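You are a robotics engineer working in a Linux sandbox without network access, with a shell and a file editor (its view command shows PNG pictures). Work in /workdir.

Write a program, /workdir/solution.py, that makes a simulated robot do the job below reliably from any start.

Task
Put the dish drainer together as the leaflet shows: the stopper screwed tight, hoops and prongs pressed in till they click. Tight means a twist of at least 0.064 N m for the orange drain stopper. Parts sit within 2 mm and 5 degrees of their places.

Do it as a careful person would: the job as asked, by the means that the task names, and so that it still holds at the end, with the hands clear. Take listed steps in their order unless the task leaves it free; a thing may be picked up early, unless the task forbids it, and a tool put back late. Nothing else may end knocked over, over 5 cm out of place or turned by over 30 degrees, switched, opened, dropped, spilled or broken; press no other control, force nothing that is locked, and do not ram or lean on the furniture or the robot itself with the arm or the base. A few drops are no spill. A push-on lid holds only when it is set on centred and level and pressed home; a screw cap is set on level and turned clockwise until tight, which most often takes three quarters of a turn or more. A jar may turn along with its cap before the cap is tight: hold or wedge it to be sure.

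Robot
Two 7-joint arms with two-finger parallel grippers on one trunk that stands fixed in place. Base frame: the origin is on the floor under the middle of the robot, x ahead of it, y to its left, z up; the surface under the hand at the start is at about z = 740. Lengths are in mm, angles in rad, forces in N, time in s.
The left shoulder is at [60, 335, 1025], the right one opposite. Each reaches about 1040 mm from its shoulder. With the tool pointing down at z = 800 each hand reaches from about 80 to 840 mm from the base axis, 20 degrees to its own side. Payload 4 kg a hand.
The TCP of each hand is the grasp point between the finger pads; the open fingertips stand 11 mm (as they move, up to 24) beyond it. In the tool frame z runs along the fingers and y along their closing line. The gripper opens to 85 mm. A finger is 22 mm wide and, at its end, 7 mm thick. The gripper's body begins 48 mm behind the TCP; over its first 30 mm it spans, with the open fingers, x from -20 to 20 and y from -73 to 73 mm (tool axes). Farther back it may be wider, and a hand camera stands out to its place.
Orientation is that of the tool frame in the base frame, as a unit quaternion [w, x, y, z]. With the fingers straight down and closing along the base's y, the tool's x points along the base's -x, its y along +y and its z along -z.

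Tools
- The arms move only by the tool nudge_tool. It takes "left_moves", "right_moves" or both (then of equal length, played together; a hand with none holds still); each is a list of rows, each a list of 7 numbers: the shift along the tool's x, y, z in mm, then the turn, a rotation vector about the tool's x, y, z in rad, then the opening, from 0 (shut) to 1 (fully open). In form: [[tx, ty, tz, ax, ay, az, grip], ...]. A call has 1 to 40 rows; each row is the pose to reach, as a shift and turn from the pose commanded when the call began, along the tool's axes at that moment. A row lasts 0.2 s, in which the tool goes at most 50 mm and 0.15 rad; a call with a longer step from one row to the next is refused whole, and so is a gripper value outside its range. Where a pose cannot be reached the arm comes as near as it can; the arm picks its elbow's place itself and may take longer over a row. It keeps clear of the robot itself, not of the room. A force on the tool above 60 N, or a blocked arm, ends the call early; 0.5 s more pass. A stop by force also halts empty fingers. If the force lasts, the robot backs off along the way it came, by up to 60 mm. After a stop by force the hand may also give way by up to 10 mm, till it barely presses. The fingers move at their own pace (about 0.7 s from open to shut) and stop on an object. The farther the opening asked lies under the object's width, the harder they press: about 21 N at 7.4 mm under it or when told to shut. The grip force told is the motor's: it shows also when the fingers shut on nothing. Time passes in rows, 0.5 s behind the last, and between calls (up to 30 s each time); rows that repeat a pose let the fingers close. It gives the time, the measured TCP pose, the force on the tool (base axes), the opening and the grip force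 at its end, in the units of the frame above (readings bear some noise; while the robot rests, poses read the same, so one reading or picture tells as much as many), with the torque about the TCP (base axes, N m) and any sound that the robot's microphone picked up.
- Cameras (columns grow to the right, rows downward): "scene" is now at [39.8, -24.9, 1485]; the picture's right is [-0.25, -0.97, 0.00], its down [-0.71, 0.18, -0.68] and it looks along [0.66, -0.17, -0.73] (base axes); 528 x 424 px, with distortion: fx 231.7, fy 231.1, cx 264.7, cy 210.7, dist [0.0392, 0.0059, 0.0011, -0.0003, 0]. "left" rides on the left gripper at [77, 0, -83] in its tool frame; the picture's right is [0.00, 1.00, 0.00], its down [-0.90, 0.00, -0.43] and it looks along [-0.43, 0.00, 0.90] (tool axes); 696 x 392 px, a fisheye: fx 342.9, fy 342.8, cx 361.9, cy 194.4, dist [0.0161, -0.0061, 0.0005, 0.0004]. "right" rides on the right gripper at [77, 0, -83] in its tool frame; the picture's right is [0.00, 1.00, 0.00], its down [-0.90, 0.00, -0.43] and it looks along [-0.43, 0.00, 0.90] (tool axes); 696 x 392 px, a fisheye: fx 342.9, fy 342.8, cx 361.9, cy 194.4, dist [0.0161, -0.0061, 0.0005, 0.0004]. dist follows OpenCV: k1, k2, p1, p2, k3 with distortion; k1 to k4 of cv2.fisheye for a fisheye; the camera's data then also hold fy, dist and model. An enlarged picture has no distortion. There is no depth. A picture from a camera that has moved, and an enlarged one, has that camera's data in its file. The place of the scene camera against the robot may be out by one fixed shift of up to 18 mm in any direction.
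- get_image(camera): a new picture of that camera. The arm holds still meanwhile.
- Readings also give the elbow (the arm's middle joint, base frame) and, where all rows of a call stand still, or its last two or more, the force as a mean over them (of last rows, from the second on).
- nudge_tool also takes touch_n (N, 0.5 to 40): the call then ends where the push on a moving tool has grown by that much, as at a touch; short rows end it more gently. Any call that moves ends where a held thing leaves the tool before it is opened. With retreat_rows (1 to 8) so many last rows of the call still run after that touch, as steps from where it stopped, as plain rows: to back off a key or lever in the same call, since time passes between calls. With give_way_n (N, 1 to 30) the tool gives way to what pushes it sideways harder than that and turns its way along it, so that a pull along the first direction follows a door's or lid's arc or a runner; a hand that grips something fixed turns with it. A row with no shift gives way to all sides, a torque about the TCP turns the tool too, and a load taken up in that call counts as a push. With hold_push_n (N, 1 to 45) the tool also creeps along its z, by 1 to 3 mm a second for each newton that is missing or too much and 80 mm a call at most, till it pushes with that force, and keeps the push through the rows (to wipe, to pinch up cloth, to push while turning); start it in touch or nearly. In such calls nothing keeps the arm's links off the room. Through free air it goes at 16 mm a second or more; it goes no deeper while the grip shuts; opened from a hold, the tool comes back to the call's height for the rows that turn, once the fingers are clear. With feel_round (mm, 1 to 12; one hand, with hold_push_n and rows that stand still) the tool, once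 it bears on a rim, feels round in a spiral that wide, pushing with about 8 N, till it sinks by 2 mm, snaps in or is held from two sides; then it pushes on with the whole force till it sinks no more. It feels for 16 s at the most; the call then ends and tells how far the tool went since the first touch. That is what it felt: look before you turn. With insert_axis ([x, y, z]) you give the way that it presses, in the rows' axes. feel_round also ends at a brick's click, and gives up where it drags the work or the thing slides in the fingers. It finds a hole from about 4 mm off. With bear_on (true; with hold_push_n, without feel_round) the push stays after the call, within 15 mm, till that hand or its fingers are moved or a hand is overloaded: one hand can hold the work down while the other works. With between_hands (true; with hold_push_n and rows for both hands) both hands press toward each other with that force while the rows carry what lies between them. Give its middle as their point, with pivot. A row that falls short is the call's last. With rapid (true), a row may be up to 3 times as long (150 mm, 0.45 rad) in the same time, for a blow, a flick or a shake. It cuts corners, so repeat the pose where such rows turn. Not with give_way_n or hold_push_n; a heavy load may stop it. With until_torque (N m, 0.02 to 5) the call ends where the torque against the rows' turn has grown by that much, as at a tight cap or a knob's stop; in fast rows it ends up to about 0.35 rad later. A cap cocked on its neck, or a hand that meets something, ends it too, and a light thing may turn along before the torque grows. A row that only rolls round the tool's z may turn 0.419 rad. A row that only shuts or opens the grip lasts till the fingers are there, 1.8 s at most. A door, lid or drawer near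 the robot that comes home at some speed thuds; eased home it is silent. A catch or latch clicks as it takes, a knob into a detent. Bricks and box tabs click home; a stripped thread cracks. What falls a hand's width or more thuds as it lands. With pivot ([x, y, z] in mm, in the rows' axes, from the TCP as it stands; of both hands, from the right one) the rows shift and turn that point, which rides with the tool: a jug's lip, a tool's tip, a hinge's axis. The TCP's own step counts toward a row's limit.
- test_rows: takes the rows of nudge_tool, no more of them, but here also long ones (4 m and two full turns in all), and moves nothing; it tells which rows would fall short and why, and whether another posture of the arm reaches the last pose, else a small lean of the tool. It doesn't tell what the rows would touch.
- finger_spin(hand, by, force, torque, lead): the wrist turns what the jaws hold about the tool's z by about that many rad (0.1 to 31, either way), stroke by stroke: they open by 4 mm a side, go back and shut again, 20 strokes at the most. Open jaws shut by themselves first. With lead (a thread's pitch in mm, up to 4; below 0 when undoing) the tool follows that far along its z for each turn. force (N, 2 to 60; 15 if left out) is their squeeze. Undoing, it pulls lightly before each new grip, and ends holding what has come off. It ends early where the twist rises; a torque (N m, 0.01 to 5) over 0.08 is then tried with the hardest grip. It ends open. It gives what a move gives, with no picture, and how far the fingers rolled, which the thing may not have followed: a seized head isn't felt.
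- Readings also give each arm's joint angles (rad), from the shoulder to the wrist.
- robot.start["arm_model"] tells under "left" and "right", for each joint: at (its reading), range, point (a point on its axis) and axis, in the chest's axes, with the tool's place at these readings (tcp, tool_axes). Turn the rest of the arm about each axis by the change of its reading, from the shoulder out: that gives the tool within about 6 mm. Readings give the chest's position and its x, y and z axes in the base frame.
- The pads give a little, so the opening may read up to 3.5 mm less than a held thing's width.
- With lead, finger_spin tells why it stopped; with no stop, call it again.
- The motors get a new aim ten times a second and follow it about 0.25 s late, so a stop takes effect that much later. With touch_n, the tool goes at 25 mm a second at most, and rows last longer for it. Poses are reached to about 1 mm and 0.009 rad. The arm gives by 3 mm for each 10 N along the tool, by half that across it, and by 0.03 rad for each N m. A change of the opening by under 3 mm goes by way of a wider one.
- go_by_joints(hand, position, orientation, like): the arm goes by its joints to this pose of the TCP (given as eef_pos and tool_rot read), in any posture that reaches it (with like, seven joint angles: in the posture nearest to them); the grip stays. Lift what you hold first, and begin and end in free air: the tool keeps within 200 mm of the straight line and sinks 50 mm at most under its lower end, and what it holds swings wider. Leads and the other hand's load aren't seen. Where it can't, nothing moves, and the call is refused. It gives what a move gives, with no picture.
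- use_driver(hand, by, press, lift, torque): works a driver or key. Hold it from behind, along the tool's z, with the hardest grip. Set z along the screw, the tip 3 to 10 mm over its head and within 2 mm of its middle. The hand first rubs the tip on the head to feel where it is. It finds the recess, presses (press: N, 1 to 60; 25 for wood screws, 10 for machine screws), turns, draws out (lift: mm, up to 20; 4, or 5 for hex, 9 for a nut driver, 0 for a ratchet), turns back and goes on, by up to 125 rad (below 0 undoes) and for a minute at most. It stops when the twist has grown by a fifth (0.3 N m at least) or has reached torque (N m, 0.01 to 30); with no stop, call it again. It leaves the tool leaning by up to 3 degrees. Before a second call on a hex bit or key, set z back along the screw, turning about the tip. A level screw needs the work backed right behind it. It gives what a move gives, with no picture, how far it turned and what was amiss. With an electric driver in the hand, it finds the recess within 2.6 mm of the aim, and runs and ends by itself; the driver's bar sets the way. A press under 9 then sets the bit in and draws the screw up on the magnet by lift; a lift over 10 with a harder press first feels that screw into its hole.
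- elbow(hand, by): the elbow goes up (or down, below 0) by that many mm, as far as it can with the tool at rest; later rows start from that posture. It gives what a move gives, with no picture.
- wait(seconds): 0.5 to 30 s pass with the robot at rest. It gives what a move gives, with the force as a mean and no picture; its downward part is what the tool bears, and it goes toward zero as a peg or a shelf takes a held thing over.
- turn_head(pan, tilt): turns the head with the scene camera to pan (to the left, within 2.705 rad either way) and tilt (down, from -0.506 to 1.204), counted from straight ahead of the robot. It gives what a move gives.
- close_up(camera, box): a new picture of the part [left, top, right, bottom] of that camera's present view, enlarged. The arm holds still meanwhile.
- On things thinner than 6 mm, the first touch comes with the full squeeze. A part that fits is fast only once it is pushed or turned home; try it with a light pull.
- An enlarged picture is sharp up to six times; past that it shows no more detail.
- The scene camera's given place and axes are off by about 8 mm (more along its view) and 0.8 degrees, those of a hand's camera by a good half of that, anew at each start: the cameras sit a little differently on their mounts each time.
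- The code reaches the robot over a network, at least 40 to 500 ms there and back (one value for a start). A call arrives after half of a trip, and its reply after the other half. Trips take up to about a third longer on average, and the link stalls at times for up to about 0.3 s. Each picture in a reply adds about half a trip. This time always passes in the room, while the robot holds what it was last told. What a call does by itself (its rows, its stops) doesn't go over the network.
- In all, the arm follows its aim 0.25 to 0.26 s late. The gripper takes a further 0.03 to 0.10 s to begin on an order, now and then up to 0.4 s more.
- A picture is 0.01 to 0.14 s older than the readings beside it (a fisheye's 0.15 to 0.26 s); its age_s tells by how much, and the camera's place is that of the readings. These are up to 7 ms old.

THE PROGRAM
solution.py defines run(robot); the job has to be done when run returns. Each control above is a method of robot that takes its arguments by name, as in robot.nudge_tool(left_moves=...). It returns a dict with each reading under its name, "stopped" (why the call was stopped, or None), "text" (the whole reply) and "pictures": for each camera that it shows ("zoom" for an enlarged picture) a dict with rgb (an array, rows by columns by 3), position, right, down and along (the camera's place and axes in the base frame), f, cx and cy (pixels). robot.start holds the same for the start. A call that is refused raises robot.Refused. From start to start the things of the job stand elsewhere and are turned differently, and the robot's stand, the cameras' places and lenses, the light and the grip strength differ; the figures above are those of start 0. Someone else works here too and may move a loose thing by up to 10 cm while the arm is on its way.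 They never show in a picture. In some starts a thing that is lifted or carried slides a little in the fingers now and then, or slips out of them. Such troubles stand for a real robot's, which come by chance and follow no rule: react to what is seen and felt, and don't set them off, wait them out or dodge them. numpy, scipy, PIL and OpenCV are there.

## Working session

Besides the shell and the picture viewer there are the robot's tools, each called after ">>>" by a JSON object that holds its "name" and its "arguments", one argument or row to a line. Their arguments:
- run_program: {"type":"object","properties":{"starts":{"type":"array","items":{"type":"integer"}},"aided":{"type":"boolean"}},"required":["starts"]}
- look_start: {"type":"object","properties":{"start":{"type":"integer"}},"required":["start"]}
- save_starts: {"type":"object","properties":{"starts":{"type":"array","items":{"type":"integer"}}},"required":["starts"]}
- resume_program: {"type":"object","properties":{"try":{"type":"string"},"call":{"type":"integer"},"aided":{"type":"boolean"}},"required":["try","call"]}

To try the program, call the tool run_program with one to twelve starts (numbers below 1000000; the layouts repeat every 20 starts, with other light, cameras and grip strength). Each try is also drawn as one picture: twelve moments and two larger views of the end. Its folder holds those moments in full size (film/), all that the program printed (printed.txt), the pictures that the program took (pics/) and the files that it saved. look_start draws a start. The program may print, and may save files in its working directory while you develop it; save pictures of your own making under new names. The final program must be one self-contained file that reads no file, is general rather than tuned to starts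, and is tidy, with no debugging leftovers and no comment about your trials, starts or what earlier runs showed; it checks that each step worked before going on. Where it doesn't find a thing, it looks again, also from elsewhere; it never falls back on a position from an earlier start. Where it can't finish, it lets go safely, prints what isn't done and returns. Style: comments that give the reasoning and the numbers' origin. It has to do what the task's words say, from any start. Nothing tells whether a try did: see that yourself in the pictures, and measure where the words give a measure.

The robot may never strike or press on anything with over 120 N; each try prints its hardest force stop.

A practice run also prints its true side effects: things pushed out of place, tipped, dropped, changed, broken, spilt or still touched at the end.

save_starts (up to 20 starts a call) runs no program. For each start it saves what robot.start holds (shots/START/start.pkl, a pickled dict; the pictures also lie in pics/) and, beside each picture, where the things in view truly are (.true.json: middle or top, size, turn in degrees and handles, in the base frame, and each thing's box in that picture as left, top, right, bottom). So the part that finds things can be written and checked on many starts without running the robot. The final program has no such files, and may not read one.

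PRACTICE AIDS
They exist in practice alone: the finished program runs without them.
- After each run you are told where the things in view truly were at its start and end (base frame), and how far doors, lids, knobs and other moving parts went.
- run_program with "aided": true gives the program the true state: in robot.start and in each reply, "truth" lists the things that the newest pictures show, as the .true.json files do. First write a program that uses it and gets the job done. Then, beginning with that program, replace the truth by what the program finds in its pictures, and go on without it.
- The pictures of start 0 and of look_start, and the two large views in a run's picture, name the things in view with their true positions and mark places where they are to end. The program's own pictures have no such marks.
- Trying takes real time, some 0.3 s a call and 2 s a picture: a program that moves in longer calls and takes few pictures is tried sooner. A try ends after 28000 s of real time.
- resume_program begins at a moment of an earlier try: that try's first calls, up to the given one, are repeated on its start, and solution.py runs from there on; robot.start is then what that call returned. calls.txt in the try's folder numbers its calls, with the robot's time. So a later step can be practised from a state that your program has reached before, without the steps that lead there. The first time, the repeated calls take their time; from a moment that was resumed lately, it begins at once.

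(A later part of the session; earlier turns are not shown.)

```bash
cd /workdir; cat dev/p6_job.py
```

```text
# ---------------------------------------------------------------------------- the job

# Each part's place in the base's frame, in the leaflet's order.
STEPS = ([Thing(STOPPER, shift(*DRAIN, DRAIN_TOP - 11.6))]
         + [Thing(PRONG, shift(*p, FLOOR)) for p in PRONG_SOCKETS]
         + [Thing(HOOP, shift(x, -35, FLOOR) @ turn(Z * math.pi / 2)) for x, _ in HOOP_SOCKETS[::2]]
         + [Thing(HOLDER, shift(*SEAT, FLOOR)), Thing(DIVIDER, shift(*SEAT, FLOOR + 2.5))])
# How far above its place a part meets the mouth of what it goes into.
MOUTH = {STOPPER: 11.6, PRONG: PRONG_TOP - FLOOR, HOOP: HOOP_TOP - FLOOR,
         HOLDER: SEAT_TOP - FLOOR, DIVIDER: 72 - 2.5}
THREAD = 6.2            # the stopper rests on its thread this far above its place: three turns of 2 mm
TIGHT = 0.064           # N m, from the task
CLICKING = (PRONG, HOOP)
# The ways a stout part can be put down to be gripped anew, the one nearest to upright first.
RESTS = {STOPPER: (UPRIGHT, FLAT_ON, INVERTED), HOLDER: (UPRIGHT, ON_EDGE, FLAT_ON, INVERTED)}
LEFT_PARK = shift(340, 580, 1120) @ DOWN    # beside the left shoulder, out of the right arm's way
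ALL_ROUND = (2.1, 0.0, -2.1)    # angles of the wrist's last joint, a third of a turn apart


class Surprise(Exception):
    """Things are not as the last look showed them."""


def up(height):
    return shift(0, 0, height)


def middle_of(thing):
    return apply(thing.pose, thing.model.centre)


class Job:
    def __init__(self, robot):
        self.arm, self.left, self.scene = Arm(robot, 'right'), Arm(robot, 'left'), Scene()
        self.troubles = (Surprise, robot.Refused)
        self.held = None        # the part in the fingers, with its pose in the tool frame
        self.grasp = None       # how the fingers closed on it
        self.lost_at = None     # where the hand was when a part left it
        self.calibrated = False

    # ------------------------------------------------------------------ moving

    @property
    def load(self):
        return [apply(self.held.pose, self.held.model.corners)] if self.held else []

    @property
    def carried(self):
        return [Thing(self.held.model, self.arm.tool @ self.held.pose)] if self.held else []

    def check_grip(self):
        if self.held and self.arm.gap < 0.5 * self.grasp.width:
            name, self.held, self.lost_at = self.held.model.name, None, self.arm.tool[:3, 3]
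            raise Surprise(f'the {name} has left the fingers')

    def move(self, *poses, **options):
        """A move through what should be free air."""
        stopped = self.arm.move(*poses, **options)
        self.check_grip()
        if stopped:
            raise Surprise(f'a move was stopped: {stopped}')

    def rise(self):
        """Straight up to the travel height; slowly at first, out of a stand or past a neighbour."""
        T = self.arm.tool
        height = self.scene.raised(T, self.load)[2, 3] - T[2, 3]
        if height > 3:
            steps = [h for h in (4, 10, 16, 22, 30, 45, 75, 105) if h < height] + [height]
            self.move(*[within_reach(up(h) @ T) for h in steps])

    def travel(self, T):
        """To the travel height over T."""
        arm = self.arm
        self.rise()
        goal = within_reach(self.scene.raised(T, self.load))
        self.move(*[within_reach(self.scene.raised(P, self.load)) for P in route(arm.tool, goal, arm.roll)])
        # The arm picks its own elbow's place; every plan here counts on the highest one.
        if np.abs(arm.joints - joints_for(goal)).max() > 0.5:
            arm.call('elbow', hand='right', by=200)
            self.move(goal)

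    def lower(self, T):
        """Down to T from above it, feeling for anything in the way."""
        height = self.arm.tool[2, 3] - T[2, 3]
        self.move(*[within_reach(up(h) @ T) for h in np.arange(0, max(height, 1), 25)[::-1]], touch_n=8)

    def views(self, points, distance, slant, rolls=ALL_ROUND, zoom=0):
        """Pictures of the places from all round, beginning at the side that the hand is on."""
        arm, shots = self.arm, []
        if not self.held:
            arm.opening = FULL_OPENING      # the fingers hide least when they are wide apart
        for roll in rolls[::-1] if arm.roll < 0 else rolls:
            left = list(points)
            while left:
                point = left.pop(np.argmin([np.linalg.norm(p - arm.tool[:3, 3]) for p in left]))
                T = view_pose(self.scene, point, roll, slant, distance, self.load)
                if T is not None:
                    self.travel(T)
                    shots.append(arm.close_up(point + block(*[(-zoom, zoom)] * 3)) if zoom else arm.picture())
        return shots

    # ------------------------------------------------------------------ looking

    def base_guesses(self):
        """Where the base may be: where it was, then wherever a look over the table shows teal."""
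        arm, scene, first = self.arm, self.scene, (480, -240)
        if self.calibrated:
            first = scene.base[:2, 3]
            yield scene.base
        for place in (first, first, (550, 50), (550, -520), (380, -240), (680, -240)):
            shots = self.views([np.r_[place, scene.table]], 480, 0.0, (2.3, -0.4))
            if shots:
                arm.tint = arm.tint if self.calibrated else tint_of(shots, scene.table)
                yield from base_candidates([s.corrected(arm.lens, arm.tint) for s in shots], scene.table)[:2]

    def find_base(self):
        """Look till the base is seen; returns the pictures that showed it."""
        for T in self.base_guesses():
            shots = self.measure_base(T)
            if shots:
                return shots
        raise Surprise('the base is not to be seen')

    def measure_base(self, T):
        """Fit the base near T from close by; the first time, calibrate the camera on it."""
        arm, scene = self.arm, self.scene
        if self.calibrated:
            shots = self.views([T[:3, 3]], 300, 0.2, (np.clip(arm.roll, -2.3, 2.3),))
            if not shots:
                return []
            # This step's part may be in its socket already.
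            T, share = fit_base(T, shots + [arm.close_up(apply(T, BASE.corners))], self.carried,
                                STEPS[:len(scene.fitted) + 1])
        else:
            shots = self.views([T[:3, 3]], 300, 0.3, (2.3, 1.15, 0.0, -1.15, -2.3))
            if len(shots) < 4:
                return []
            lens, T, shares = calibrate((base_candidates(shots, scene.table) + [T])[0], shots)
            share = shares.min()
            if share > BASE_SEEN:
                arm.lens, self.calibrated = lens, True
        if share <= BASE_SEEN:
            return []
        scene.base = T
        return [s.corrected(arm.lens, arm.tint) for s in shots]

    def survey(self, wide):
        """Find the loose parts: on both sides of the base, and wherever one was lost."""
        scene = self.scene
        shots = self.find_base()
        middle = scene.base[:3, 3]
        places = [middle + (dx, dy, 0) for dx, dy in ((-50, 320), (-170, -170), (40, -280), (-130, -380))]
        if wide:
            places += [middle + (dx, dy, 0) for dx, dy in ((-200, -450), (120, -450), (-200, 0), (0, 520))]
        if scene.plan is not None:
            places.append(middle)
        if self.lost_at is not None:
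            places.append(np.r_[self.lost_at[:2], scene.table])
        shots += self.views(places, 380, 0.25)
        scene.plan, scene.obstacles, scene.loose, stands = Plan(shots, scene.base), [], [], []
        for board in BOARDS:
            T = scene.plan.find_board(board, scene.obstacles)
            if T is not None:
                scene.obstacles.append(Thing(board.model, T))
                stands += [Thing(model, T @ place) for model, place in board.places]
        stands.append(Thing(self.step.model, self.place))
        low, high = np.r_[150, middle[1] - 620, scene.table], middle + (260, 680, 115)
        for model in (PRONG, HOOP, DIVIDER, STOPPER, HOLDER):
            count = sum(step.model is model for step in STEPS[len(scene.fitted):])
            scene.loose += find_parts(model, count, shots, low, high, scene.parts(), scene.plan,
                                      [T for kind, T in stands if kind is model])

    def study(self, part):
        """The part as close, slanting views show it (None if it isn't there), and these views."""
        model, scene, centre = part.model, self.scene, middle_of(part)
        shots = self.views([centre], 250, 0.45, zoom=model.radius + 15)
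        low, high = np.r_[centre[:2] - 70, scene.table], np.r_[centre[:2] + 70, scene.table + 115]
        others = scene.parts(without=part)
        found = shots and find_parts(model, 1, shots, low, high, others, scene.plan, guesses=[part.pose])
        scene.replace(part, *found)
        return (found + [None])[0], shots

    def track_base(self, shots, seated=False):
        """Fit the base anew, best at this step's socket: it slides easily."""
        scene, near = self.scene, self.step.pose[:3, 3]
        fitted = STEPS[:len(scene.fitted) + seated]
        others = [Thing(model, scene.base @ T) for model, T in fitted] + scene.loose + self.carried
        T, share = refine(BASE, scene.base, shots, (3, 3, 0.5, 0.003, 0.003, 0.02), (4, 2, 1.2, 0.8), others,
                          centre=near)
        if share < 0.6:
            T, share = max((T, share), fit_base(scene.base, shots, self.carried, fitted), key=lambda fit: fit[1])
        if share < BASE_SEEN:
            raise Surprise('the base is not where it was')
        scene.base = turn(Z * yaw_of(T))
        scene.base[:3, 3] = apply(T, near) - apply(scene.base, near)

    def track_held(self, shots):
        """Fit the part in the fingers.  The flat pads let it slide only in their plane, and a hoop
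        roll about its wire.  One view tells a slide along its line of sight badly, above all for
        the small stopper, so a slide is believed only where it fits clearly better."""
        model, tool, grasp = self.held.model, shots[0].tool, self.grasp
        pad = apply(grasp.tool, (0, 0, fingertip(grasp.width) - 10))
        rolling = 0.03 if model is HOOP else 0.01

        def fit(slide, reaches):
            return refine(model, tool @ inv(grasp.tool), shots, (slide, 0.4, slide, rolling, 0.02, rolling),
                          reaches + (4, 2.5, 1.5, 1, 0.8), self.scene.parts(), tool, pad)

        (kept, share), (slid, slid_share) = fit(1.2, ()), fit(5 if model is STOPPER else 12, (9, 6))
        self.held = Thing(model, inv(tool) @ (slid if slid_share > share + 0.07 else kept))

    # ------------------------------------------------------------------ picking up

    @property
    def step(self):
        return STEPS[len(self.scene.fitted)]

    @property
    def place(self):
        return self.scene.base @ self.step.pose

    def offset(self, T):
        """The pose T of this step's part, in the frame of its place."""
        return inv(self.place) @ self.step.model.alike(T, self.place)

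    def in_socket(self, T):
        off = self.offset(T)
        return (math.hypot(*off[:2, 3]) < 3 and off[2, 3] < MOUTH[self.step.model] - 2
                and angle(off[:3, 2], Z) < 0.25)

    def destinations(self, near):
        """Where this step's part may go, the best first: its place, else somewhere to be gripped
        anew.  Each is a function of the grasp and the tool's pose that gives a stop or None."""
        model, scene = self.step.model, self.scene
        points = scene.points(without=near)
        places = turnings(model, up(THREAD * (model is STOPPER)) @ self.place)

        def to_place(grasp, now):
            if grasp.cost < (math.inf if model in RESTS else FIRM):
                return best_stop(scene, model, places, points, DROP_GAPS, grasp, now)
            return None

        yield to_place
        if model not in RESTS:
            yield partial(vice_stop, scene, model)
            return
        spots = scene.bare_spots(middle_of(near), model.radius + 45)
        for rest in RESTS[model]:
            T = rest @ shift(-model.centre)
            T = up(scene.table - model.lowest(T)) @ T
            halves = (0, math.pi) if abs(rest[2, 2]) < 0.5 else (0,)
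            poses = [shift(*spot, 0) @ turn(Z * yaw) @ T @ turn(Z * half) for spot in spots
                     for yaw in np.arange(0, 360, 30) * DEG for half in halves]
            yield partial(best_stop, scene, model, poses, points, DROP_GAPS)

    def take(self):
        """Pick up a part for this step.  One on the base is in the way, so it goes first; one
        that has fallen elsewhere goes last, when there is most room round it."""
        model, scene = self.step.model, self.scene

        def order(part):
            on_base = (np.abs(apply(inv(scene.base), middle_of(part))[:2]) < (170, 120)).all()
            return (not self.in_socket(part.pose), not on_base, not upright(part.pose),
                    np.linalg.norm(middle_of(part) - SHOULDER))

        for part in sorted((part for part in scene.loose if part.model is model), key=order):
            shots = []
            if model not in CLICKING or not upright(part.pose) or self.in_socket(part.pose):
                part, shots = self.study(part)
            for onward in self.destinations(part) if part else []:
                plan = plan_pick(scene, part, onward, self.arm.tool)
                if plan:
                    return self.pick(part, *plan, shots)
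        raise Surprise(f'no {model.name} is seen where it can be gripped')

    def pick(self, part, grasp, stop, shots):
        """Come down on the part, checking that it is still as the shots show it, and grip it."""
        arm, scene, model, T = self.arm, self.scene, part.model, stop.pose
        others = scene.parts(without=part) + [thing for thing in scene.obstacles if thing.model is LEFT_HAND]
        self.rise()
        arm.opening = stop.gap
        self.travel(T @ grasp.tool)
        # Look from the travel height, and again from just over the part if that is much lower.
        top = apply(T, model.corners)[:, 2].max() - scene.table
        for again in range(1 + (top < scene.headroom - 50)):
            if again:
                self.lower(scene.raised(T @ grasp.tool, height=top + 15))
            shots = shots + [arm.close_up(apply(T, model.corners))]
            fit, share = fit_part(model, T, shots[-1:], others)
            if share < 0.45:
                raise Surprise(f'the {model.name} is not where it was')
            if not upright(T):      # a single view can't tell a tilt from a shift
                fit, _ = fit_part(model, T, shots, others)
            T = model.alike(fit, T)
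        goal = T @ grasp.tool
        self.lower(up(12) @ goal)
        arm.settle(up(12) @ goal)
        # A slender part that lies flat is gripped as deep as may be: down to what it lies on.
        deeper = 6 * (model in VICE_HOLDS and grasp.cost >= FIRM)
        if arm.move(up(-deeper) @ goal, step=2.5, touch_n=4):
            arm.relax()
            if arm.tool[2, 3] > goal[2, 3] + 4:
                raise Surprise(f'the fingers met something over the {model.name}')
        self.grip(model, grasp, goal, stop.gap)
        scene.replace(part)

    def grip(self, model, grasp, goal, gap):
        """Shut the fingers on a part that would sit as the grasp says with the tool at the goal."""
        arm = self.arm
        off = inv(arm.tool) @ goal
        arm.open_to(0)
        if not 0.7 * grasp.width - 0.5 < arm.gap < 1.1 * grasp.width + 3:
            arm.open_to(gap)
            raise Surprise(f'the fingers did not close on the {model.name}')
        # Closing has centred the part between the pads; along them it is where it was seen.
        self.held = Thing(model, shift(off[0, 3], 0, off[2, 3]) @ turn(Y * rotvec(off)) @ inv(grasp.tool))
        self.grasp = Grasp(inv(self.held.pose), arm.gap, grasp.cost)

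    def release(self, gap):
        self.arm.relax()
        part, self.held = self.carried[0], None
        self.arm.open_to(gap)
        return part

    # ------------------------------------------------------------------ gripping anew

    def put_down(self, stop):
        arm = self.arm
        self.travel(stop.pose @ inv(self.held.pose))
        self.track_held([arm.picture()])
        goal = self.held.model.alike(stop.pose, self.carried[0].pose) @ inv(self.held.pose)
        self.lower(up(BOARD + 6) @ goal)
        arm.move(up(-8) @ goal, step=1.5, touch_n=3)
        self.check_grip()
        self.scene.loose.append(self.release(stop.gap))
        self.rise()

    def hand_over(self, stop):
        """Let the left hand hold the part upright while the right one takes it from above."""
        arm, left, scene, model = self.arm, self.left, self.scene, self.held.model
        self.travel(stop.pose @ inv(self.held.pose))
        self.track_held(arm.look(apply(self.carried[0].pose, model.corners)))
        offer = stop.pose @ inv(self.held.pose)
        arm.settle(offer)
        hold, width = vice_hold(scene, model, offer)
        way = [LEFT_PARK, LEFT_PARK @ turn(Z * math.pi / 2), hold @ shift(0, 0, -130)]
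        left.opening = width + VICE_ROOM
        onward = next(self.destinations(self.carried[0]))
        scene.obstacles.append(Thing(LEFT_HAND, hold))
        try:
            if left.move(*way[1:]) or left.move(hold, step=5, touch_n=8):
                raise Surprise('the left hand met something')
            left.open_to(0)
            if abs(left.gap - width) > 3:
                raise Surprise(f'the left hand did not close on the {model.name}')
            grasp, part = self.grasp, self.release(stop.gap)
            aside = offer @ shift(0, 0, -70)
            try:
                self.move(aside)
                scene.headroom = VICE[2] + 120
                self.take_from_vice(part, onward)
            except self.troubles:       # take it back as it was given
                arm.opening = stop.gap
                self.travel(aside)
                self.move(aside, offer)
                self.grip(model, grasp, offer, stop.gap)
                raise
        finally:
            scene.headroom = TRAVEL
            scene.obstacles.pop()
            self.lost_at = self.lost_at if self.held else hold[:3, 3]
            left.open_to(width + VICE_ROOM)
            left.move(left.tool @ shift(0, 0, -50), *way[::-1])

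    def take_from_vice(self, part, onward):
        """The part may have turned between the hands, so it is first looked at from the right."""
        model, scene = part.model, self.scene
        shots = self.views([middle_of(part)], 260, 0.6, (-1.0, -2.4), zoom=model.radius + 15)
        if shots:
            T, _ = refine(model, part.pose, shots, (4, 4, 4, 0.1, 0.1, 0.1), (9, 6, 4, 2, 1.2), scene.obstacles[-1:])
            part = Thing(model, T)
        plan = plan_pick(scene, part, onward, self.arm.tool)
        if not plan:
            raise Surprise(f'the {model.name} cannot be brought to its place')
        self.pick(part, *plan, shots)

    # ------------------------------------------------------------------ putting in

    def deliver(self):
        """Bring the held part to its place and fasten it, or to where it can be gripped anew."""
        model = self.step.model
        self.arm.snaps = 0
        if self.in_socket(self.carried[0].pose) and (model in RESTS or self.grasp.cost < FIRM):
            return self.fasten(self.grasp.width + 4.4)
        self.rise()
        grasp = self.grasp._replace(tool=inv(self.held.pose))
        for detour, onward in enumerate(self.destinations(self.carried[0])):
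            stop = onward(grasp, self.arm.tool)
            if stop and detour:
                return self.put_down(stop) if model in RESTS else self.hand_over(stop)
            if stop:
                self.insert(stop.pose)
                return self.fasten(stop.gap)
        raise Surprise(f'there is no room for the {model.name}')

    def aim(self):
        """Look at the held part and its socket together; returns the tool's pose for its place."""
        model, scene = self.step.model, self.scene
        socket = apply(self.place, model.corners.clip(max=(99, 99, 0))) + Z * MOUTH[model]
        shots = self.arm.look(np.vstack([socket - 15, socket + 15, apply(self.carried[0].pose, model.corners)]))
        self.track_held(shots)
        self.track_base(shots)
        place = self.place
        if model is DIVIDER:        # it goes by the holder, which has play in its seat
            seat = scene.base @ shift(*SEAT, FLOOR)
            holder, share = refine(HOLDER, seat, shots, (1, 1, 0.5, 0.005, 0.005, 0.015), (2, 1.2, 0.8), self.carried)
            if share > 0.4:
                place = holder @ inv(seat) @ place
        return model.alike(place, self.carried[0].pose) @ inv(self.held.pose)

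    def insert(self, place):
        """Bring the part's foot into its socket; where it is stopped, feel round ever wider."""
        arm, model = self.arm, self.step.model
        # It is in once its foot is past the lead-in, and past the top of the holder's rails.
        mouth, depth = MOUTH[model], {STOPPER: 3.5, DIVIDER: 16}.get(model, 6)
        self.travel(place @ inv(self.held.pose))
        goal = self.aim()

        def entered():
            self.check_grip()
            return arm.snaps or arm.tool[2, 3] - goal[2, 3] < mouth - depth

        for spiral in (0, 3, 5, 7):
            self.lower(up(mouth + 14) @ goal)
            for _ in range(3):
                last, goal = goal, self.aim()
                if model.apart(goal @ self.held.pose, last @ self.held.pose) < 2:
                    break
                arm.settle(up(mouth + 14) @ goal)
            arm.settle(up(mouth + 8) @ goal, 0.7)
            arm.move(up(mouth - depth - 8) @ goal, step=1.5, touch_n=4)
            # The stopper sinks so little that a slide in the fingers could pass for it.
            if model is STOPPER or (spiral and not entered()):
                arm.play(arm.still(2), hold_push_n=6, feel_round=spiral or 3, insert_axis=(-arm.tool[2, :3]).tolist())
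            if entered():
                return
            arm.relax()
            self.move(up(10) @ arm.tool)
        self.grasp = self.grasp._replace(cost=math.inf)     # so that it is gripped anew
        raise Surprise(f'the {model.name} does not go in')

    def fasten(self, gap):
        """Press or screw the part home, let go and check that it is there."""
        arm, model = self.arm, self.step.model
        if model is STOPPER:
            self.screw(gap)
        else:
            height = self.offset(self.carried[0].pose)[2, 3]
            if height > 15:
                arm.move(up(10 - height) @ arm.tool, step=4, touch_n=6)
            # The catches take some 16 N; at 26 N a part begins to slide in the fingers.
            for force in (20, 10) if model in CLICKING else (6,):
                if not arm.snaps:
                    arm.move(up(-22) @ arm.tool, step=1.5, touch_n=force)
                    self.check_grip()
            # One that was in its catch already can't click again, and shows it by its height.
            height = self.offset(self.carried[0].pose)[2, 3]
            if not arm.snaps and height > (2 if model in CLICKING else 8):
                raise Surprise(f'the {model.name} does not go home')
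            self.release(gap)
        self.rise()
        if not self.in_place(heard=model in CLICKING and arm.snaps):
            raise Surprise(f'the {model.name} is not in its place')
        self.scene.fitted.append(self.step)

    def in_place(self, heard):
        """Whether the pictures show the part within the task's 2 mm and 5 degrees of its place.

        After a click one look from above is enough; else it is looked at from all round."""
        model, scene = self.step.model, self.scene
        shots = [] if heard else self.views([apply(self.place, model.centre)], 250, 0.45, zoom=model.radius + 30)
        shots = shots or self.arm.look(apply(self.place, model.corners))
        self.track_base(shots, seated=True)
        sigma = (1, 1, 1, 0.02, 0.02, 0.02) if heard else (2, 2, 3, 0.04, 0.04, 0.04)
        fit, share = refine(model, self.place, shots, sigma, (4, 2, 1.2, 0.8), scene.parts())
        off = self.offset(fit)
        return (share > 0.4 and np.linalg.norm(apply(off, model.centre) - model.centre) < 2 + heard
                and np.linalg.norm(rotvec(off)) < 5 * DEG)

    # ------------------------------------------------------------------ screwing

    def stroke(self, start, by, count):
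        """Poses that turn the tool clockwise about the drain, as far as the arm can follow."""
        axis, arc = self.place, [start]
        while len(arc) <= count:
            T = axis @ turn(-Z * by * len(arc)) @ inv(axis) @ start
            if self.scene.strain(T) > 1 or abs(joints_for(T)[6] - roll_of(arc[-1])) > 1:
                break
            arc.append(T)
        return arc[1:]

    def regrip(self, height):
        """Grip the stopper, which is that far above its place, for the longest stroke."""
        arm, scene = self.arm, self.scene
        if angle(arm.tool[:3, 2], -Z) > 0.1:
            self.rise()
        self.track_base(arm.look(apply(self.place, block((-40, 40), (-40, 40), (0,)))), seated=True)
        options = []
        for tilt in (0, 15, -15, 30, -30):
            # The pads cover the head, from 13.5 mm over the stopper's foot upward.
            tool = up(20.5) @ DOWN @ turn(Y * tilt * DEG) @ shift(0, 0, 7 - abs(tilt) / 8 - fingertip(25.5))
            for P in turnings(STOPPER, up(height) @ self.place):
                if scene.strain(P @ tool) < 1:
                    options.append((len(self.stroke(P @ tool, 0.3, 20)) - abs(tilt) / 10, P @ tool, tool))
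            if options and max(option[0] for option in options) > 8:
                break
        if not options:
            raise Surprise('the drain is out of reach')
        _, goal, tool = max(options, key=lambda option: option[0])
        if arm.tool[2, 3] < goal[2, 3] + 15 and angle(goal[:3, 2], -Z) < 0.1:
            self.move(*route(arm.tool, goal, arm.roll))
        else:
            self.travel(goal)
            self.lower(goal)
        arm.settle(goal)
        self.grip(STOPPER, Grasp(tool, 25.5, 0.0), goal, arm.opening)

    def tighten(self):
        """Turn the stopper as far as this grip goes; returns whether it is tight.

        The push keeps the base from turning along.  A brisk stroke may be stopped by a jolt, so
        a slow one has to meet the twist again, and a quarter more than the task asks for."""
        arm = self.arm
        for _ in range(6):
            arc = self.stroke(arm.tool, 0.135, 25)[:-4]     # the rest is kept for the slow stroke
            if not arc:
                break
            stopped = arm.play(rows_through(arm.tool, arc, 0), hold_push_n=6, until_torque=1.1 * TIGHT)
            self.check_grip()
            if stopped:
                rows = arm.still(3) + rows_through(arm.tool, self.stroke(arm.tool, 0.012, 30), 0)
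                if arm.play(rows, hold_push_n=8, until_torque=1.25 * TIGHT):
                    self.check_grip()
                    return True
        return False

    def screw(self, gap):
        """Turn the stopper grip by grip till it is tight; its three turns take about five."""
        wide = 25.5 + 16
        for _ in range(12):
            height = np.clip(self.offset(self.release(gap).pose)[2, 3], 0, THREAD)
            if gap < wide:
                self.arm.open_to(wide)
            gap = wide
            self.regrip(height)
            if self.tighten():
                self.release(wide)
                return
        self.release(wide)
        raise Surprise('the stopper does not get tight')

    # ------------------------------------------------------------------ the whole

    def install(self):
        """Do the next step, looking again after each surprise; returns whether it is done."""
        count, stale = len(self.scene.fitted), self.scene.plan is None
        for attempt in range(12):
            try:
                if stale:
                    self.look_again(wide=attempt > 2)
                stale = False
                if self.held is None:
                    self.take()
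                self.deliver()
            except self.troubles as trouble:
                print(f'Looking again: {trouble}.')
                stale = True
            if len(self.scene.fitted) > count:
                self.lost_at = None
                return True
        return False

    def look_again(self, wide):
        self.arm.relax()
        self.rise()
        if self.held:
            self.find_base()
        else:
            self.survey(wide)

    def finish(self):
        """Set down whatever is still held, and lift the hand clear."""
        arm = self.arm
        if self.held:
            self.rise()
            for spot in self.scene.bare_spots(arm.tool[:3, 3], self.held.model.radius + 45)[:1]:
                self.travel(shift(*spot - arm.tool[:2, 3], 0) @ arm.tool)
            arm.move(up(self.scene.table - arm.tool[2, 3]) @ arm.tool, step=5, touch_n=3)
            self.release(self.grasp.width + 10)
        self.rise()
        self.move(within_reach(up(80) @ arm.tool))

    def work(self):
        self.left.move(LEFT_PARK)
        # The order is the leaflet's, so a step that fails ends the work.
        for _ in STEPS:
            if not self.install():
                break


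def run(robot):
    job = Job(robot)
    for stage in (job.work, job.finish):
        try:
            stage()
        except job.troubles as trouble:
            print(f'Stopped: {trouble}.')
    left = [step.model.name for step in STEPS[len(job.scene.fitted):]]
    print(f'Not done: {", ".join(left)}.' if left else 'The dish drainer is put together.')
```

```bash
cd /workdir; cat dev/p1_core.py dev/p4_arm.py
```

```text
"""Put the dish drainer together in the leaflet's order: stopper, four prongs, six hoops,
cutlery holder, divider.

The right hand does all the work; the left one is parked.  Every thing is a small solid model
that is fitted to the edges in the hand camera's pictures.  The camera is first calibrated on
the drainer base.  Each part is then looked at just before it is gripped, and again, together
with its socket, just before it goes in, so a thing that was moved or that slid in the fingers
is noticed.  Lengths are in mm, angles in rad, forces in N; a pose is a 4 x 4 matrix.
"""
import itertools
import math
from collections import namedtuple
from functools import partial

import cv2
import numpy as np
from scipy.ndimage import label
from scipy.spatial import ConvexHull
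from scipy.spatial.transform import Rotation

# ---------------------------------------------------------------------------- poses

X, Y, Z = np.eye(3)
DEG = math.pi / 180


def unit(v):
    v = np.asarray(v, float)
    return v / np.maximum(np.linalg.norm(v, axis=-1, keepdims=True), 1e-9)


def pose(rotation=np.eye(3), position=(0, 0, 0)):
    T = np.eye(4)
    T[:3, :3], T[:3, 3] = rotation, position
    return T


def shift(*v):
    return pose(position=np.ravel(v))


def turn(vector):
    return pose(cv2.Rodrigues(np.asarray(vector, float))[0])


def inv(T):
    return pose(T[:3, :3].T, -T[:3, :3].T @ T[:3, 3])


def apply(T, points):
    return np.asarray(points, float) @ T[:3, :3].T + T[:3, 3]


def rotvec(T):
    return Rotation.from_matrix(T[:3, :3]).as_rotvec()


def angle(a, b):
    return math.acos(np.clip(unit(a) @ unit(b), -1, 1))


def yaw_of(T):
    return math.atan2(T[1, 0], T[0, 0])


def nudged(T, step, centre=(0, 0, 0)):
    """T shifted by step[:3] and turned by step[3:6] about its own point `centre` (outer axes)."""
    c = apply(T, centre)
    return shift(c + step[:3]) @ turn(step[3:6]) @ shift(-c) @ T


def swing(a, b):
    """The least turn that takes direction a to direction b."""
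    axis = np.cross(a, b)
    if np.linalg.norm(axis) < 1e-9:
        axis = np.cross(a, Y if abs(unit(a)[1]) < 0.9 else X)
    return turn(unit(axis) * angle(a, b))


# ---------------------------------------------------------------------------- solid models
# Overall sizes and the details were measured on enlarged pictures of the parts.  A model is a
# union of convex pieces, each given by its corners; z = 0 is the foot of the upright part.

def block(x, y, z):
    return np.array(list(itertools.product(x, y, z)), float)


def circle(radius, z=0.0, n=20):
    a = np.arange(n) * 2 * math.pi / n
    return np.stack([radius * np.cos(a), radius * np.sin(a), np.full(n, float(z))], 1)


def lathe(*profile, at=(0, 0, 0)):
    """A round piece through the (height, radius) pairs."""
    return np.vstack([circle(r, z) for z, r in profile]) + at


def plate(half_thickness, *outline):
    """A flat piece in the x-z plane through the (height, half width) pairs."""
    return np.vstack([block((-w, w), (-half_thickness, half_thickness), (z,)) for z, w in outline])


def hoop_pieces():
    """8 mm wire in the x-z plane: legs 80 apart with collars and pegs, bends of radius 22."""
    pieces = []
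    for side in (-1, 1):
        foot = (40 * side, 0, 0)
        pieces += [lathe((0, 2.7), (0.8, 3.5), (11, 3.5), at=foot),
                   lathe((11, 5.5), (14.6, 5.6), (16, 4.6), at=foot),
                   lathe((16, 4.08), (58, 4.08), at=foot)]
        bend = [apply(shift(18 * side, 0, 58) @ turn(-Y * side * a) @ shift(22 * side, 0, 0),
                      circle(4.08)) for a in np.linspace(0, math.pi / 2, 5)]
        pieces += [np.vstack(pair) for pair in zip(bend, bend[1:])]
    bar = apply(shift(0, 0, 80) @ turn(Y * math.pi / 2), lathe((-18, 4.08), (18, 4.08)))
    return pieces + [bar]


def skin(pieces, spacing, out=0.0):
    """Points about `spacing` apart on the union of the pieces, or `out` mm outside it."""
    hulls = [ConvexHull(p) for p in pieces]
    points = []
    for hull in hulls:
        for corners, plane in zip(hull.points[hull.simplices], hull.equations):
            n = int(np.linalg.norm(corners - corners[[1, 2, 0]], axis=1).max() / spacing) + 1
            w = np.array([(i, j, n - i - j) for i in range(n + 1) for j in range(n + 1 - i)]) / n
            points.append(w @ corners + out * plane[:3])
    points = np.vstack(points)
    points = points[np.unique(np.floor(points / spacing), axis=0, return_index=True)[1]]
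    for hull in hulls:
        height = (points @ hull.equations[:, :3].T + hull.equations[:, 3]).max(1)
        points = points[height > 0.7 * out - 0.3]
    return points


class Model:
    """A rigid thing: its name, the colour class that shows it and its convex pieces."""

    def __init__(self, name, colour, pieces, spacing=3.0, round_=False):
        self.name, self.colour, self.pieces, self.round = name, colour, pieces, round_
        self.corners = np.vstack(pieces)
        self.centre = (self.corners.min(0) + self.corners.max(0)) / 2
        self.radius = np.linalg.norm(self.corners - self.centre, axis=1).max()
        self.skin = skin(pieces, spacing)
        # The turns about z that leave a part as it is.
        self.turns = [turn(Z * a) for a in np.arange(0, 360, 15 if round_ else 180) * DEG]

    def lowest(self, T):
        return apply(T, self.corners)[:, 2].min()

    def alike(self, T, near):
        """Of the poses that are the same as T, the one that is turned least from `near`."""
        M = inv(T) @ near
        a = math.atan2(M[1, 0] - M[0, 1], M[0, 0] + M[1, 1])
        return T @ turn(Z * (a if self.round else round(a / math.pi) * math.pi))

    def apart(self, A, B):
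        """How far any point moves from pose A to pose B."""
        return np.linalg.norm(apply(self.alike(A, B) - B, self.corners), axis=1).max()


Thing = namedtuple('Thing', 'model pose')

STOPPER = Model('stopper', 'orange', [
    lathe((0, 5), (1, 5.8), (12, 5.8)), lathe((12, 12), (13.5, 12)),
    lathe((13.5, 11.8), (14.5, 12.8), (27, 12.8), (28, 11.8))], 2.0, True)
PRONG = Model('prong', 'orange', [
    lathe((0, 5), (1, 6), (13, 6)), lathe((13, 8.55), (17, 8.6), (22, 7.2)),
    lathe((22, 7.2), (89, 6.1), (93.5, 4.8), (96, 2.6))], 3.0, True)
HOOP = Model('hoop', 'white', hoop_pieces())
HOLDER = Model('holder', 'white', [block((-24, 24), (-40, 40), (0, 72))], 4.0)
DIVIDER = Model('divider', 'orange', [
    plate(1.2, (0, 18.8), (4, 20.8), (66, 20.8), (70, 14)), plate(1.2, (70, 14), (88, 12))])

# The base, with x along its length and z = 0 on the table; the leaflet's "from above" has the
# hoops on the left, the prongs at the top (+y) and the holder's seat on the right (+x).
FLOOR = 5.0
HOOP_SOCKETS = [(-125.0 + 26 * i, y) for i in range(6) for y in (5.0, -75.0)]
PRONG_SOCKETS = [(x, 65.0) for x in (-111.0, -37.0, 37.0, 111.0)]
DRAIN = (43.0, -45.0)
SEAT = (108.0, -35.0)
HOOP_TOP, PRONG_TOP, DRAIN_TOP, SEAT_TOP = 16.6, 18.6, 17.6, 18.0
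# Each socket: its place, the height of its top, its outer radius and its bore's radius.
SOCKETS = ([(p, HOOP_TOP, 6.65, 3.72) for p in HOOP_SOCKETS]
           + [(p, PRONG_TOP, 9.67, 6.2) for p in PRONG_SOCKETS] + [(DRAIN, DRAIN_TOP, 11.85, 6.45)])
SEAT_INNER, SEAT_OUTER = (24.55, 40.6), (27.65, 43.65)


def walls(centre, inner, outer, top):
    """Four walls round a rectangle."""
    (a, b), (c, d) = inner, outer
    sides = [block((s * a, s * c), (-d, d), (0, top)) for s in (-1, 1)]
    sides += [block((-c, c), (s * b, s * d), (0, top)) for s in (-1, 1)]
    return [side + (*centre, 0) for side in sides]


BASE = Model('base', 'teal', [block((-150, 150), (-100, 100), (0, FLOOR))]
             + walls((0, 0), (146, 96), (150, 100), 22) + walls(SEAT, SEAT_INNER, SEAT_OUTER, SEAT_TOP)
             + [lathe((FLOOR, r), (top, r), at=(*p, 0)) for p, top, r, _ in SOCKETS], 4.0)

# What else stands on the table.  The boards are 9 thick and carry the parts in black stands.
BOARD = 9.0
HOOP_STANDS = [(-105.0 + 42 * i, 36.0) for i in range(6)]
LEG_STANDS = [(x, y + leg) for x, y in HOOP_STANDS for leg in (-40, 40)]
PRONG_STANDS = [(-90.0 + 60 * i, -60.0) for i in range(4)]
# black, bare: points that are on a stand, and beside one.  places: where parts stand on it.
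Board = namedtuple('Board', 'model black bare places')
BOARDS = [
    Board(Model('hoop board', None, [block((-130, 130), (-95, 95), (0, BOARD))]
                + [lathe((BOARD, 7), (21, 7), at=(*p, 0)) for p in LEG_STANDS]
                + [lathe((BOARD, 10), (21, 10), at=(*p, 0)) for p in PRONG_STANDS], 5.0),
          LEG_STANDS + PRONG_STANDS,
          [(x + 21, y) for x, y in LEG_STANDS] + [(x + 30, y - dy) for x, y in PRONG_STANDS for dy in (0, 22)],
          [Thing(HOOP, shift(*p, BOARD) @ turn(Z * math.pi / 2)) for p in HOOP_STANDS]
          + [Thing(PRONG, shift(*p, BOARD)) for p in PRONG_STANDS]),
    Board(Model('fittings board', None, [block((-80, 80), (-95, 95), (0, BOARD)),
                                         block((-61, -9), (-66, -54), (BOARD, 29)),
                                         lathe((BOARD, 11), (18, 11), at=(35, -60, 0))], 5.0),
          [(-55, -60), (-15, -60), (35, -68), (35, -52), (35, -60), (-35, -60)],
          [(8, -60), (-75, -60), (60, -60), (-35, -80), (-35, -40), (35, -85), (35, -35), (-105, -60)],
          [Thing(DIVIDER, shift(-35, -60, BOARD))])]


# ---------------------------------------------------------------------------- the gripper

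FULL_OPENING = 85.0


def fingertip(gap):
    """How far the fingertips stand beyond the TCP: 11 when open, 24 when shut."""
    return 24.0 - 13.0 * (min(max(gap, 0.0), FULL_OPENING) / FULL_OPENING) ** 2.5


def finger_boxes(gap):
    """The pads, their backs and the knuckles, as (x, y, z) ranges in the tool frame."""
    g, tip = gap / 2, fingertip(gap)
    one = [((-11, 11), (g, g + 7), (tip - 38, tip)),
           ((-8, 8), (g + 7, g + 14), (tip - 45, tip - 6.5)),
           ((-19, 19), (g, g + 34), (tip - 60, tip - 39))]
    return [box for x, y, z in one for box in ((x, y, z), (x, (-y[1], -y[0]), z))]


def hand_boxes(gap):
    """The whole hand as boxes, measured on side views of it."""
    w = 58 + 0.22 * gap
    return np.array(finger_boxes(gap) + [
        ((-20, 20), (-w, w), (-100, -48)),           # palm and linkage
        ((-39, 39), (-39, 39), (-150, -97)),         # motor housing
        ((-48, 48), (-55, 55), (-360, -150)),        # wrist
        ((38, 100), (-14, 14), (-126, -84)),         # camera on its stalk
        ((-56, -30), (-25, 25), (-123, -84)),        # box opposite the camera
        ((30, 81), (-48, 48), (-172, -135))], float)  # the wrist's sensor head


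HAND_CORNERS = np.vstack([block(*box) for gap in (0, FULL_OPENING) for box in hand_boxes(gap)])


# ---------------------------------------------------------------------------- the arm
# Link lengths and joint ranges are those of the right arm's arm_model, less a margin.

SHOULDER = np.array([60.0, -335.0, 1025.0])
UPPER_ARM, FOREARM, HAND = 420.8, 314.4, 309.5
REACH = 723.0           # from the shoulder to the wrist, with the elbow still bent by 0.35
JOINT_LOW = np.array([-2.0, 0.1, -2.9, 0.35, -2.6, 0.2, -2.85])
JOINT_HIGH = np.array([2.0, 2.1, 2.9, 2.4, 2.6, 1.95, 2.85])
DOWN = turn(Y * math.pi)
GIVE = np.array([0.15, 0.15, 0.3])      # mm per N, along the tool's axes
ROW_SHIFT, ROW_TURN = 45.0, 0.14      # a row may have 50 mm and 0.15 rad


def joints_for(T):
    """The joint angles that put the tool at T with the elbow up, or None if the arm is too short."""
    def frame(R, about_z, about_y):
        return R @ (turn(Z * about_z) @ turn(Y * about_y))[:3, :3]

    def polar(v):
        return math.atan2(v[1], v[0]), math.acos(np.clip(v[2], -1, 1))

    wrist = T[:3, 3] - HAND * T[:3, 2] - SHOULDER
    span = np.linalg.norm(wrist)
    if not UPPER_ARM - FOREARM < span < UPPER_ARM + FOREARM:
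        return None
    u = wrist / span
    up = unit(Z - u * u[2])
    along = (UPPER_ARM ** 2 - FOREARM ** 2 + span ** 2) / (2 * span)
    elbow = along * u + math.sqrt(UPPER_ARM ** 2 - along ** 2) * up
    q1, q2 = polar(elbow / UPPER_ARM)
    R = frame(np.eye(3), q1, q2)
    q3, q4 = polar(R.T @ unit(wrist - elbow))
    R = frame(R, q3, q4)
    q5, q6 = polar(R.T @ T[:3, 2])
    q7, _ = polar(-frame(R, q5, q6).T @ T[:3, 0])
    return np.array([q1, q2, -q3, q4, -q5, q6, -q7])


def reachable(T):
    q = joints_for(T)
    return q is not None and (q >= JOINT_LOW).all() and (q <= JOINT_HIGH).all()


def within_reach(T):
    """T, shifted level till the arm is neither stretched out nor folded up.

    With the wrist too near, the upper arm stands upright and joints 1 and 3 wind up."""
    wrist = T[:3, 3] - HAND * T[:3, 2] - SHOULDER
    out = math.hypot(*wrist[:2])
    allowed = np.clip(out, max(285, 170 + 0.57 * wrist[2]), math.sqrt(max(REACH ** 2 - wrist[2] ** 2, 0)))
    return shift((allowed - out) * unit(wrist * (1, 1, 0))) @ T


def hand_pose(position, lean, yaw):
    """Fingers down and turned by yaw (0: camera toward the robot); the wrist leans to (x, y)."""
    return shift(position) @ turn((-lean[1], lean[0], 0)) @ turn(Z * yaw) @ DOWN


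def lean_of(T):
    return np.cross(rotvec(swing(-Z, T[:3, 2])), Z)[:2]


def wrapped(a):
    return (a + math.pi) % (2 * math.pi) - math.pi


def roll_of(T):
    """The angle of the wrist's last joint."""
    return joints_for(within_reach(T))[6]


def route(A, B, roll):
    """Poses from A to B.  The last joint, now at `roll`, turns evenly and so stays off its stops."""
    first, last = roll + wrapped(roll_of(A) - roll), roll_of(B)
    way, leaning = B[:3, 3] - A[:3, 3], lean_of(B) - lean_of(A)
    n = int(max(np.linalg.norm(way) / 36, (abs(last - first) + np.linalg.norm(leaning)) / 0.125)) + 1
    path = []
    for s in np.arange(1, n) / n:
        T = within_reach(hand_pose(A[:3, 3] + s * way, lean_of(A) + s * leaning, 0))
        path.append(T @ turn(Z * (roll_of(T) - first - s * (last - first))))
    return path + [B]


def rows_through(start, poses, grip, shift_limit=ROW_SHIFT, turn_limit=ROW_TURN):
    """Rows of nudge_tool for straight moves from start through the poses."""
    rows, last = [], start
    for T in poses:
        step = inv(last) @ T
        by, about = step[:3, 3], rotvec(step)
        n = int(max(np.linalg.norm(by) / shift_limit, np.linalg.norm(about) / turn_limit)) + 1
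        for s in np.arange(1, n + 1) / n:
            M = inv(start) @ last @ shift(s * by) @ turn(s * about)
            rows.append([*map(float, M[:3, 3]), *map(float, rotvec(M)), float(grip)])
        last = T
    return rows


class Arm:
    """One arm, with its camera."""

    def __init__(self, robot, side):
        self.robot, self.side, self.reply = robot, side, robot.start
        self.opening = FULL_OPENING
        self.bias = np.eye(4)       # from the TCP's reading to the place that the camera's data give
        self.lens, self.tint = np.eye(4), 1.0
        self.optics = Shot(robot.start['pictures'][side], FULL_OPENING)
        self.snaps = 0
        self.at_rest = True

    def call(self, control, **arguments):
        self.reply, self.at_rest = getattr(self.robot, control)(**arguments), control == 'wait'
        self.snaps += sum(line.count('snap') + line.count('click')
                          for line in self.reply['text'].split('\n') if line.startswith('heard'))
        return self.reply['stopped']

    @property
    def reading(self):
        w, x, y, z = self.reply[self.side + '_tool_rot']
        return pose(Rotation.from_quat([x, y, z, w]).as_matrix(), self.reply[self.side + '_eef_pos'])

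    @property
    def tool(self):
        return self.reading @ self.bias

    @property
    def gap(self):
        return self.reply[self.side + '_finger_gap']

    @property
    def force(self):
        return np.array(self.reply[self.side + '_wrist_force'], float)

    @property
    def joints(self):
        return np.array(self.reply[self.side + '_joint angles'], float)

    @property
    def roll(self):
        return self.joints[6]

    def play(self, rows, **options):
        return self.call('nudge_tool', **{self.side + '_moves': rows}, **options)

    def still(self, count):
        return [[0.0] * 6 + [self.opening / FULL_OPENING]] * count

    def move(self, *poses, step=ROW_SHIFT, **options):
        """Straight through the poses; returns why the move was stopped, or None."""
        poses = list(poses)
        while poses:
            # One call takes 40 rows; under half a turn its rotation vectors stay unambiguous.
            start, count = self.tool, 1
            while (count < len(poses) and np.linalg.norm(rotvec(inv(start) @ poses[count])) < 2.9
                   and len(rows_through(start, poses[:count + 1], 0, step)) < 39):
                count += 1
            rows = rows_through(start, poses[:count], self.opening / FULL_OPENING, step)
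            poses = poses[count - (len(rows) > 39):]
            stopped = self.play(rows[:39] + rows[:39][-1:], **options)
            if stopped:
                return stopped
        return None

    def miss(self, T):
        """How far the tool is from T, in mm; height counts half, and 0.016 rad count as 1 mm."""
        off = (self.tool - T)[:3, 3] * (1, 1, 0.5)
        return max(np.linalg.norm(off), 60 * np.linalg.norm(rotvec(inv(self.tool) @ T)))

    def settle(self, T, within=1.0):
        """The joints stick and slip by about 1 mm, so the aim is repeated till it is met."""
        for _ in range(3):
            if self.miss(T) > within:
                self.move(T, touch_n=8)

    def relax(self):
        """Give way to what presses on the tool, so that the arm doesn't spring when it lets go."""
        for _ in range(3):
            if np.linalg.norm(self.force) > 3:
                T = self.tool
                self.move(T @ shift(GIVE * (T[:3, :3].T @ self.force)))

    def open_to(self, gap):
        self.opening = float(np.clip(gap, 0, FULL_OPENING))
        self.play(self.still(2))

    def rest(self):
        """A picture is up to 0.26 s older than its readings, so the arm must have come to rest."""
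        if not self.at_rest:
            self.call('wait', seconds=0.5)

    def shot(self, picture):
        shot = Shot(picture, self.gap, self.lens, self.tint)
        self.bias = inv(self.reading) @ shot.tool
        return shot

    def picture(self):
        self.rest()
        return self.shot(self.robot.get_image(camera=self.side)['pictures'][self.side])

    def close_up(self, points, least=120):
        """An enlarged square picture that holds the points, at least `least` pixels of the view."""
        self.rest()
        uv = self.optics.pixels(apply(inv(self.tool @ MOUNT @ self.lens), points))
        size = np.array([self.optics.width, self.optics.height])
        side = int(np.clip(np.ptp(uv, axis=0).max() + 24, least, size.min()))
        corner = np.clip((uv.min(0) + uv.max(0) - side) / 2, 0, size - side).astype(int).tolist()
        reply = self.robot.close_up(camera=self.side, box=corner + [c + side for c in corner])
        return self.shot(reply['pictures']['zoom'])

    def look(self, points):
        """The whole view, and a close-up of the points."""
        return [self.picture(), self.close_up(points)]
```

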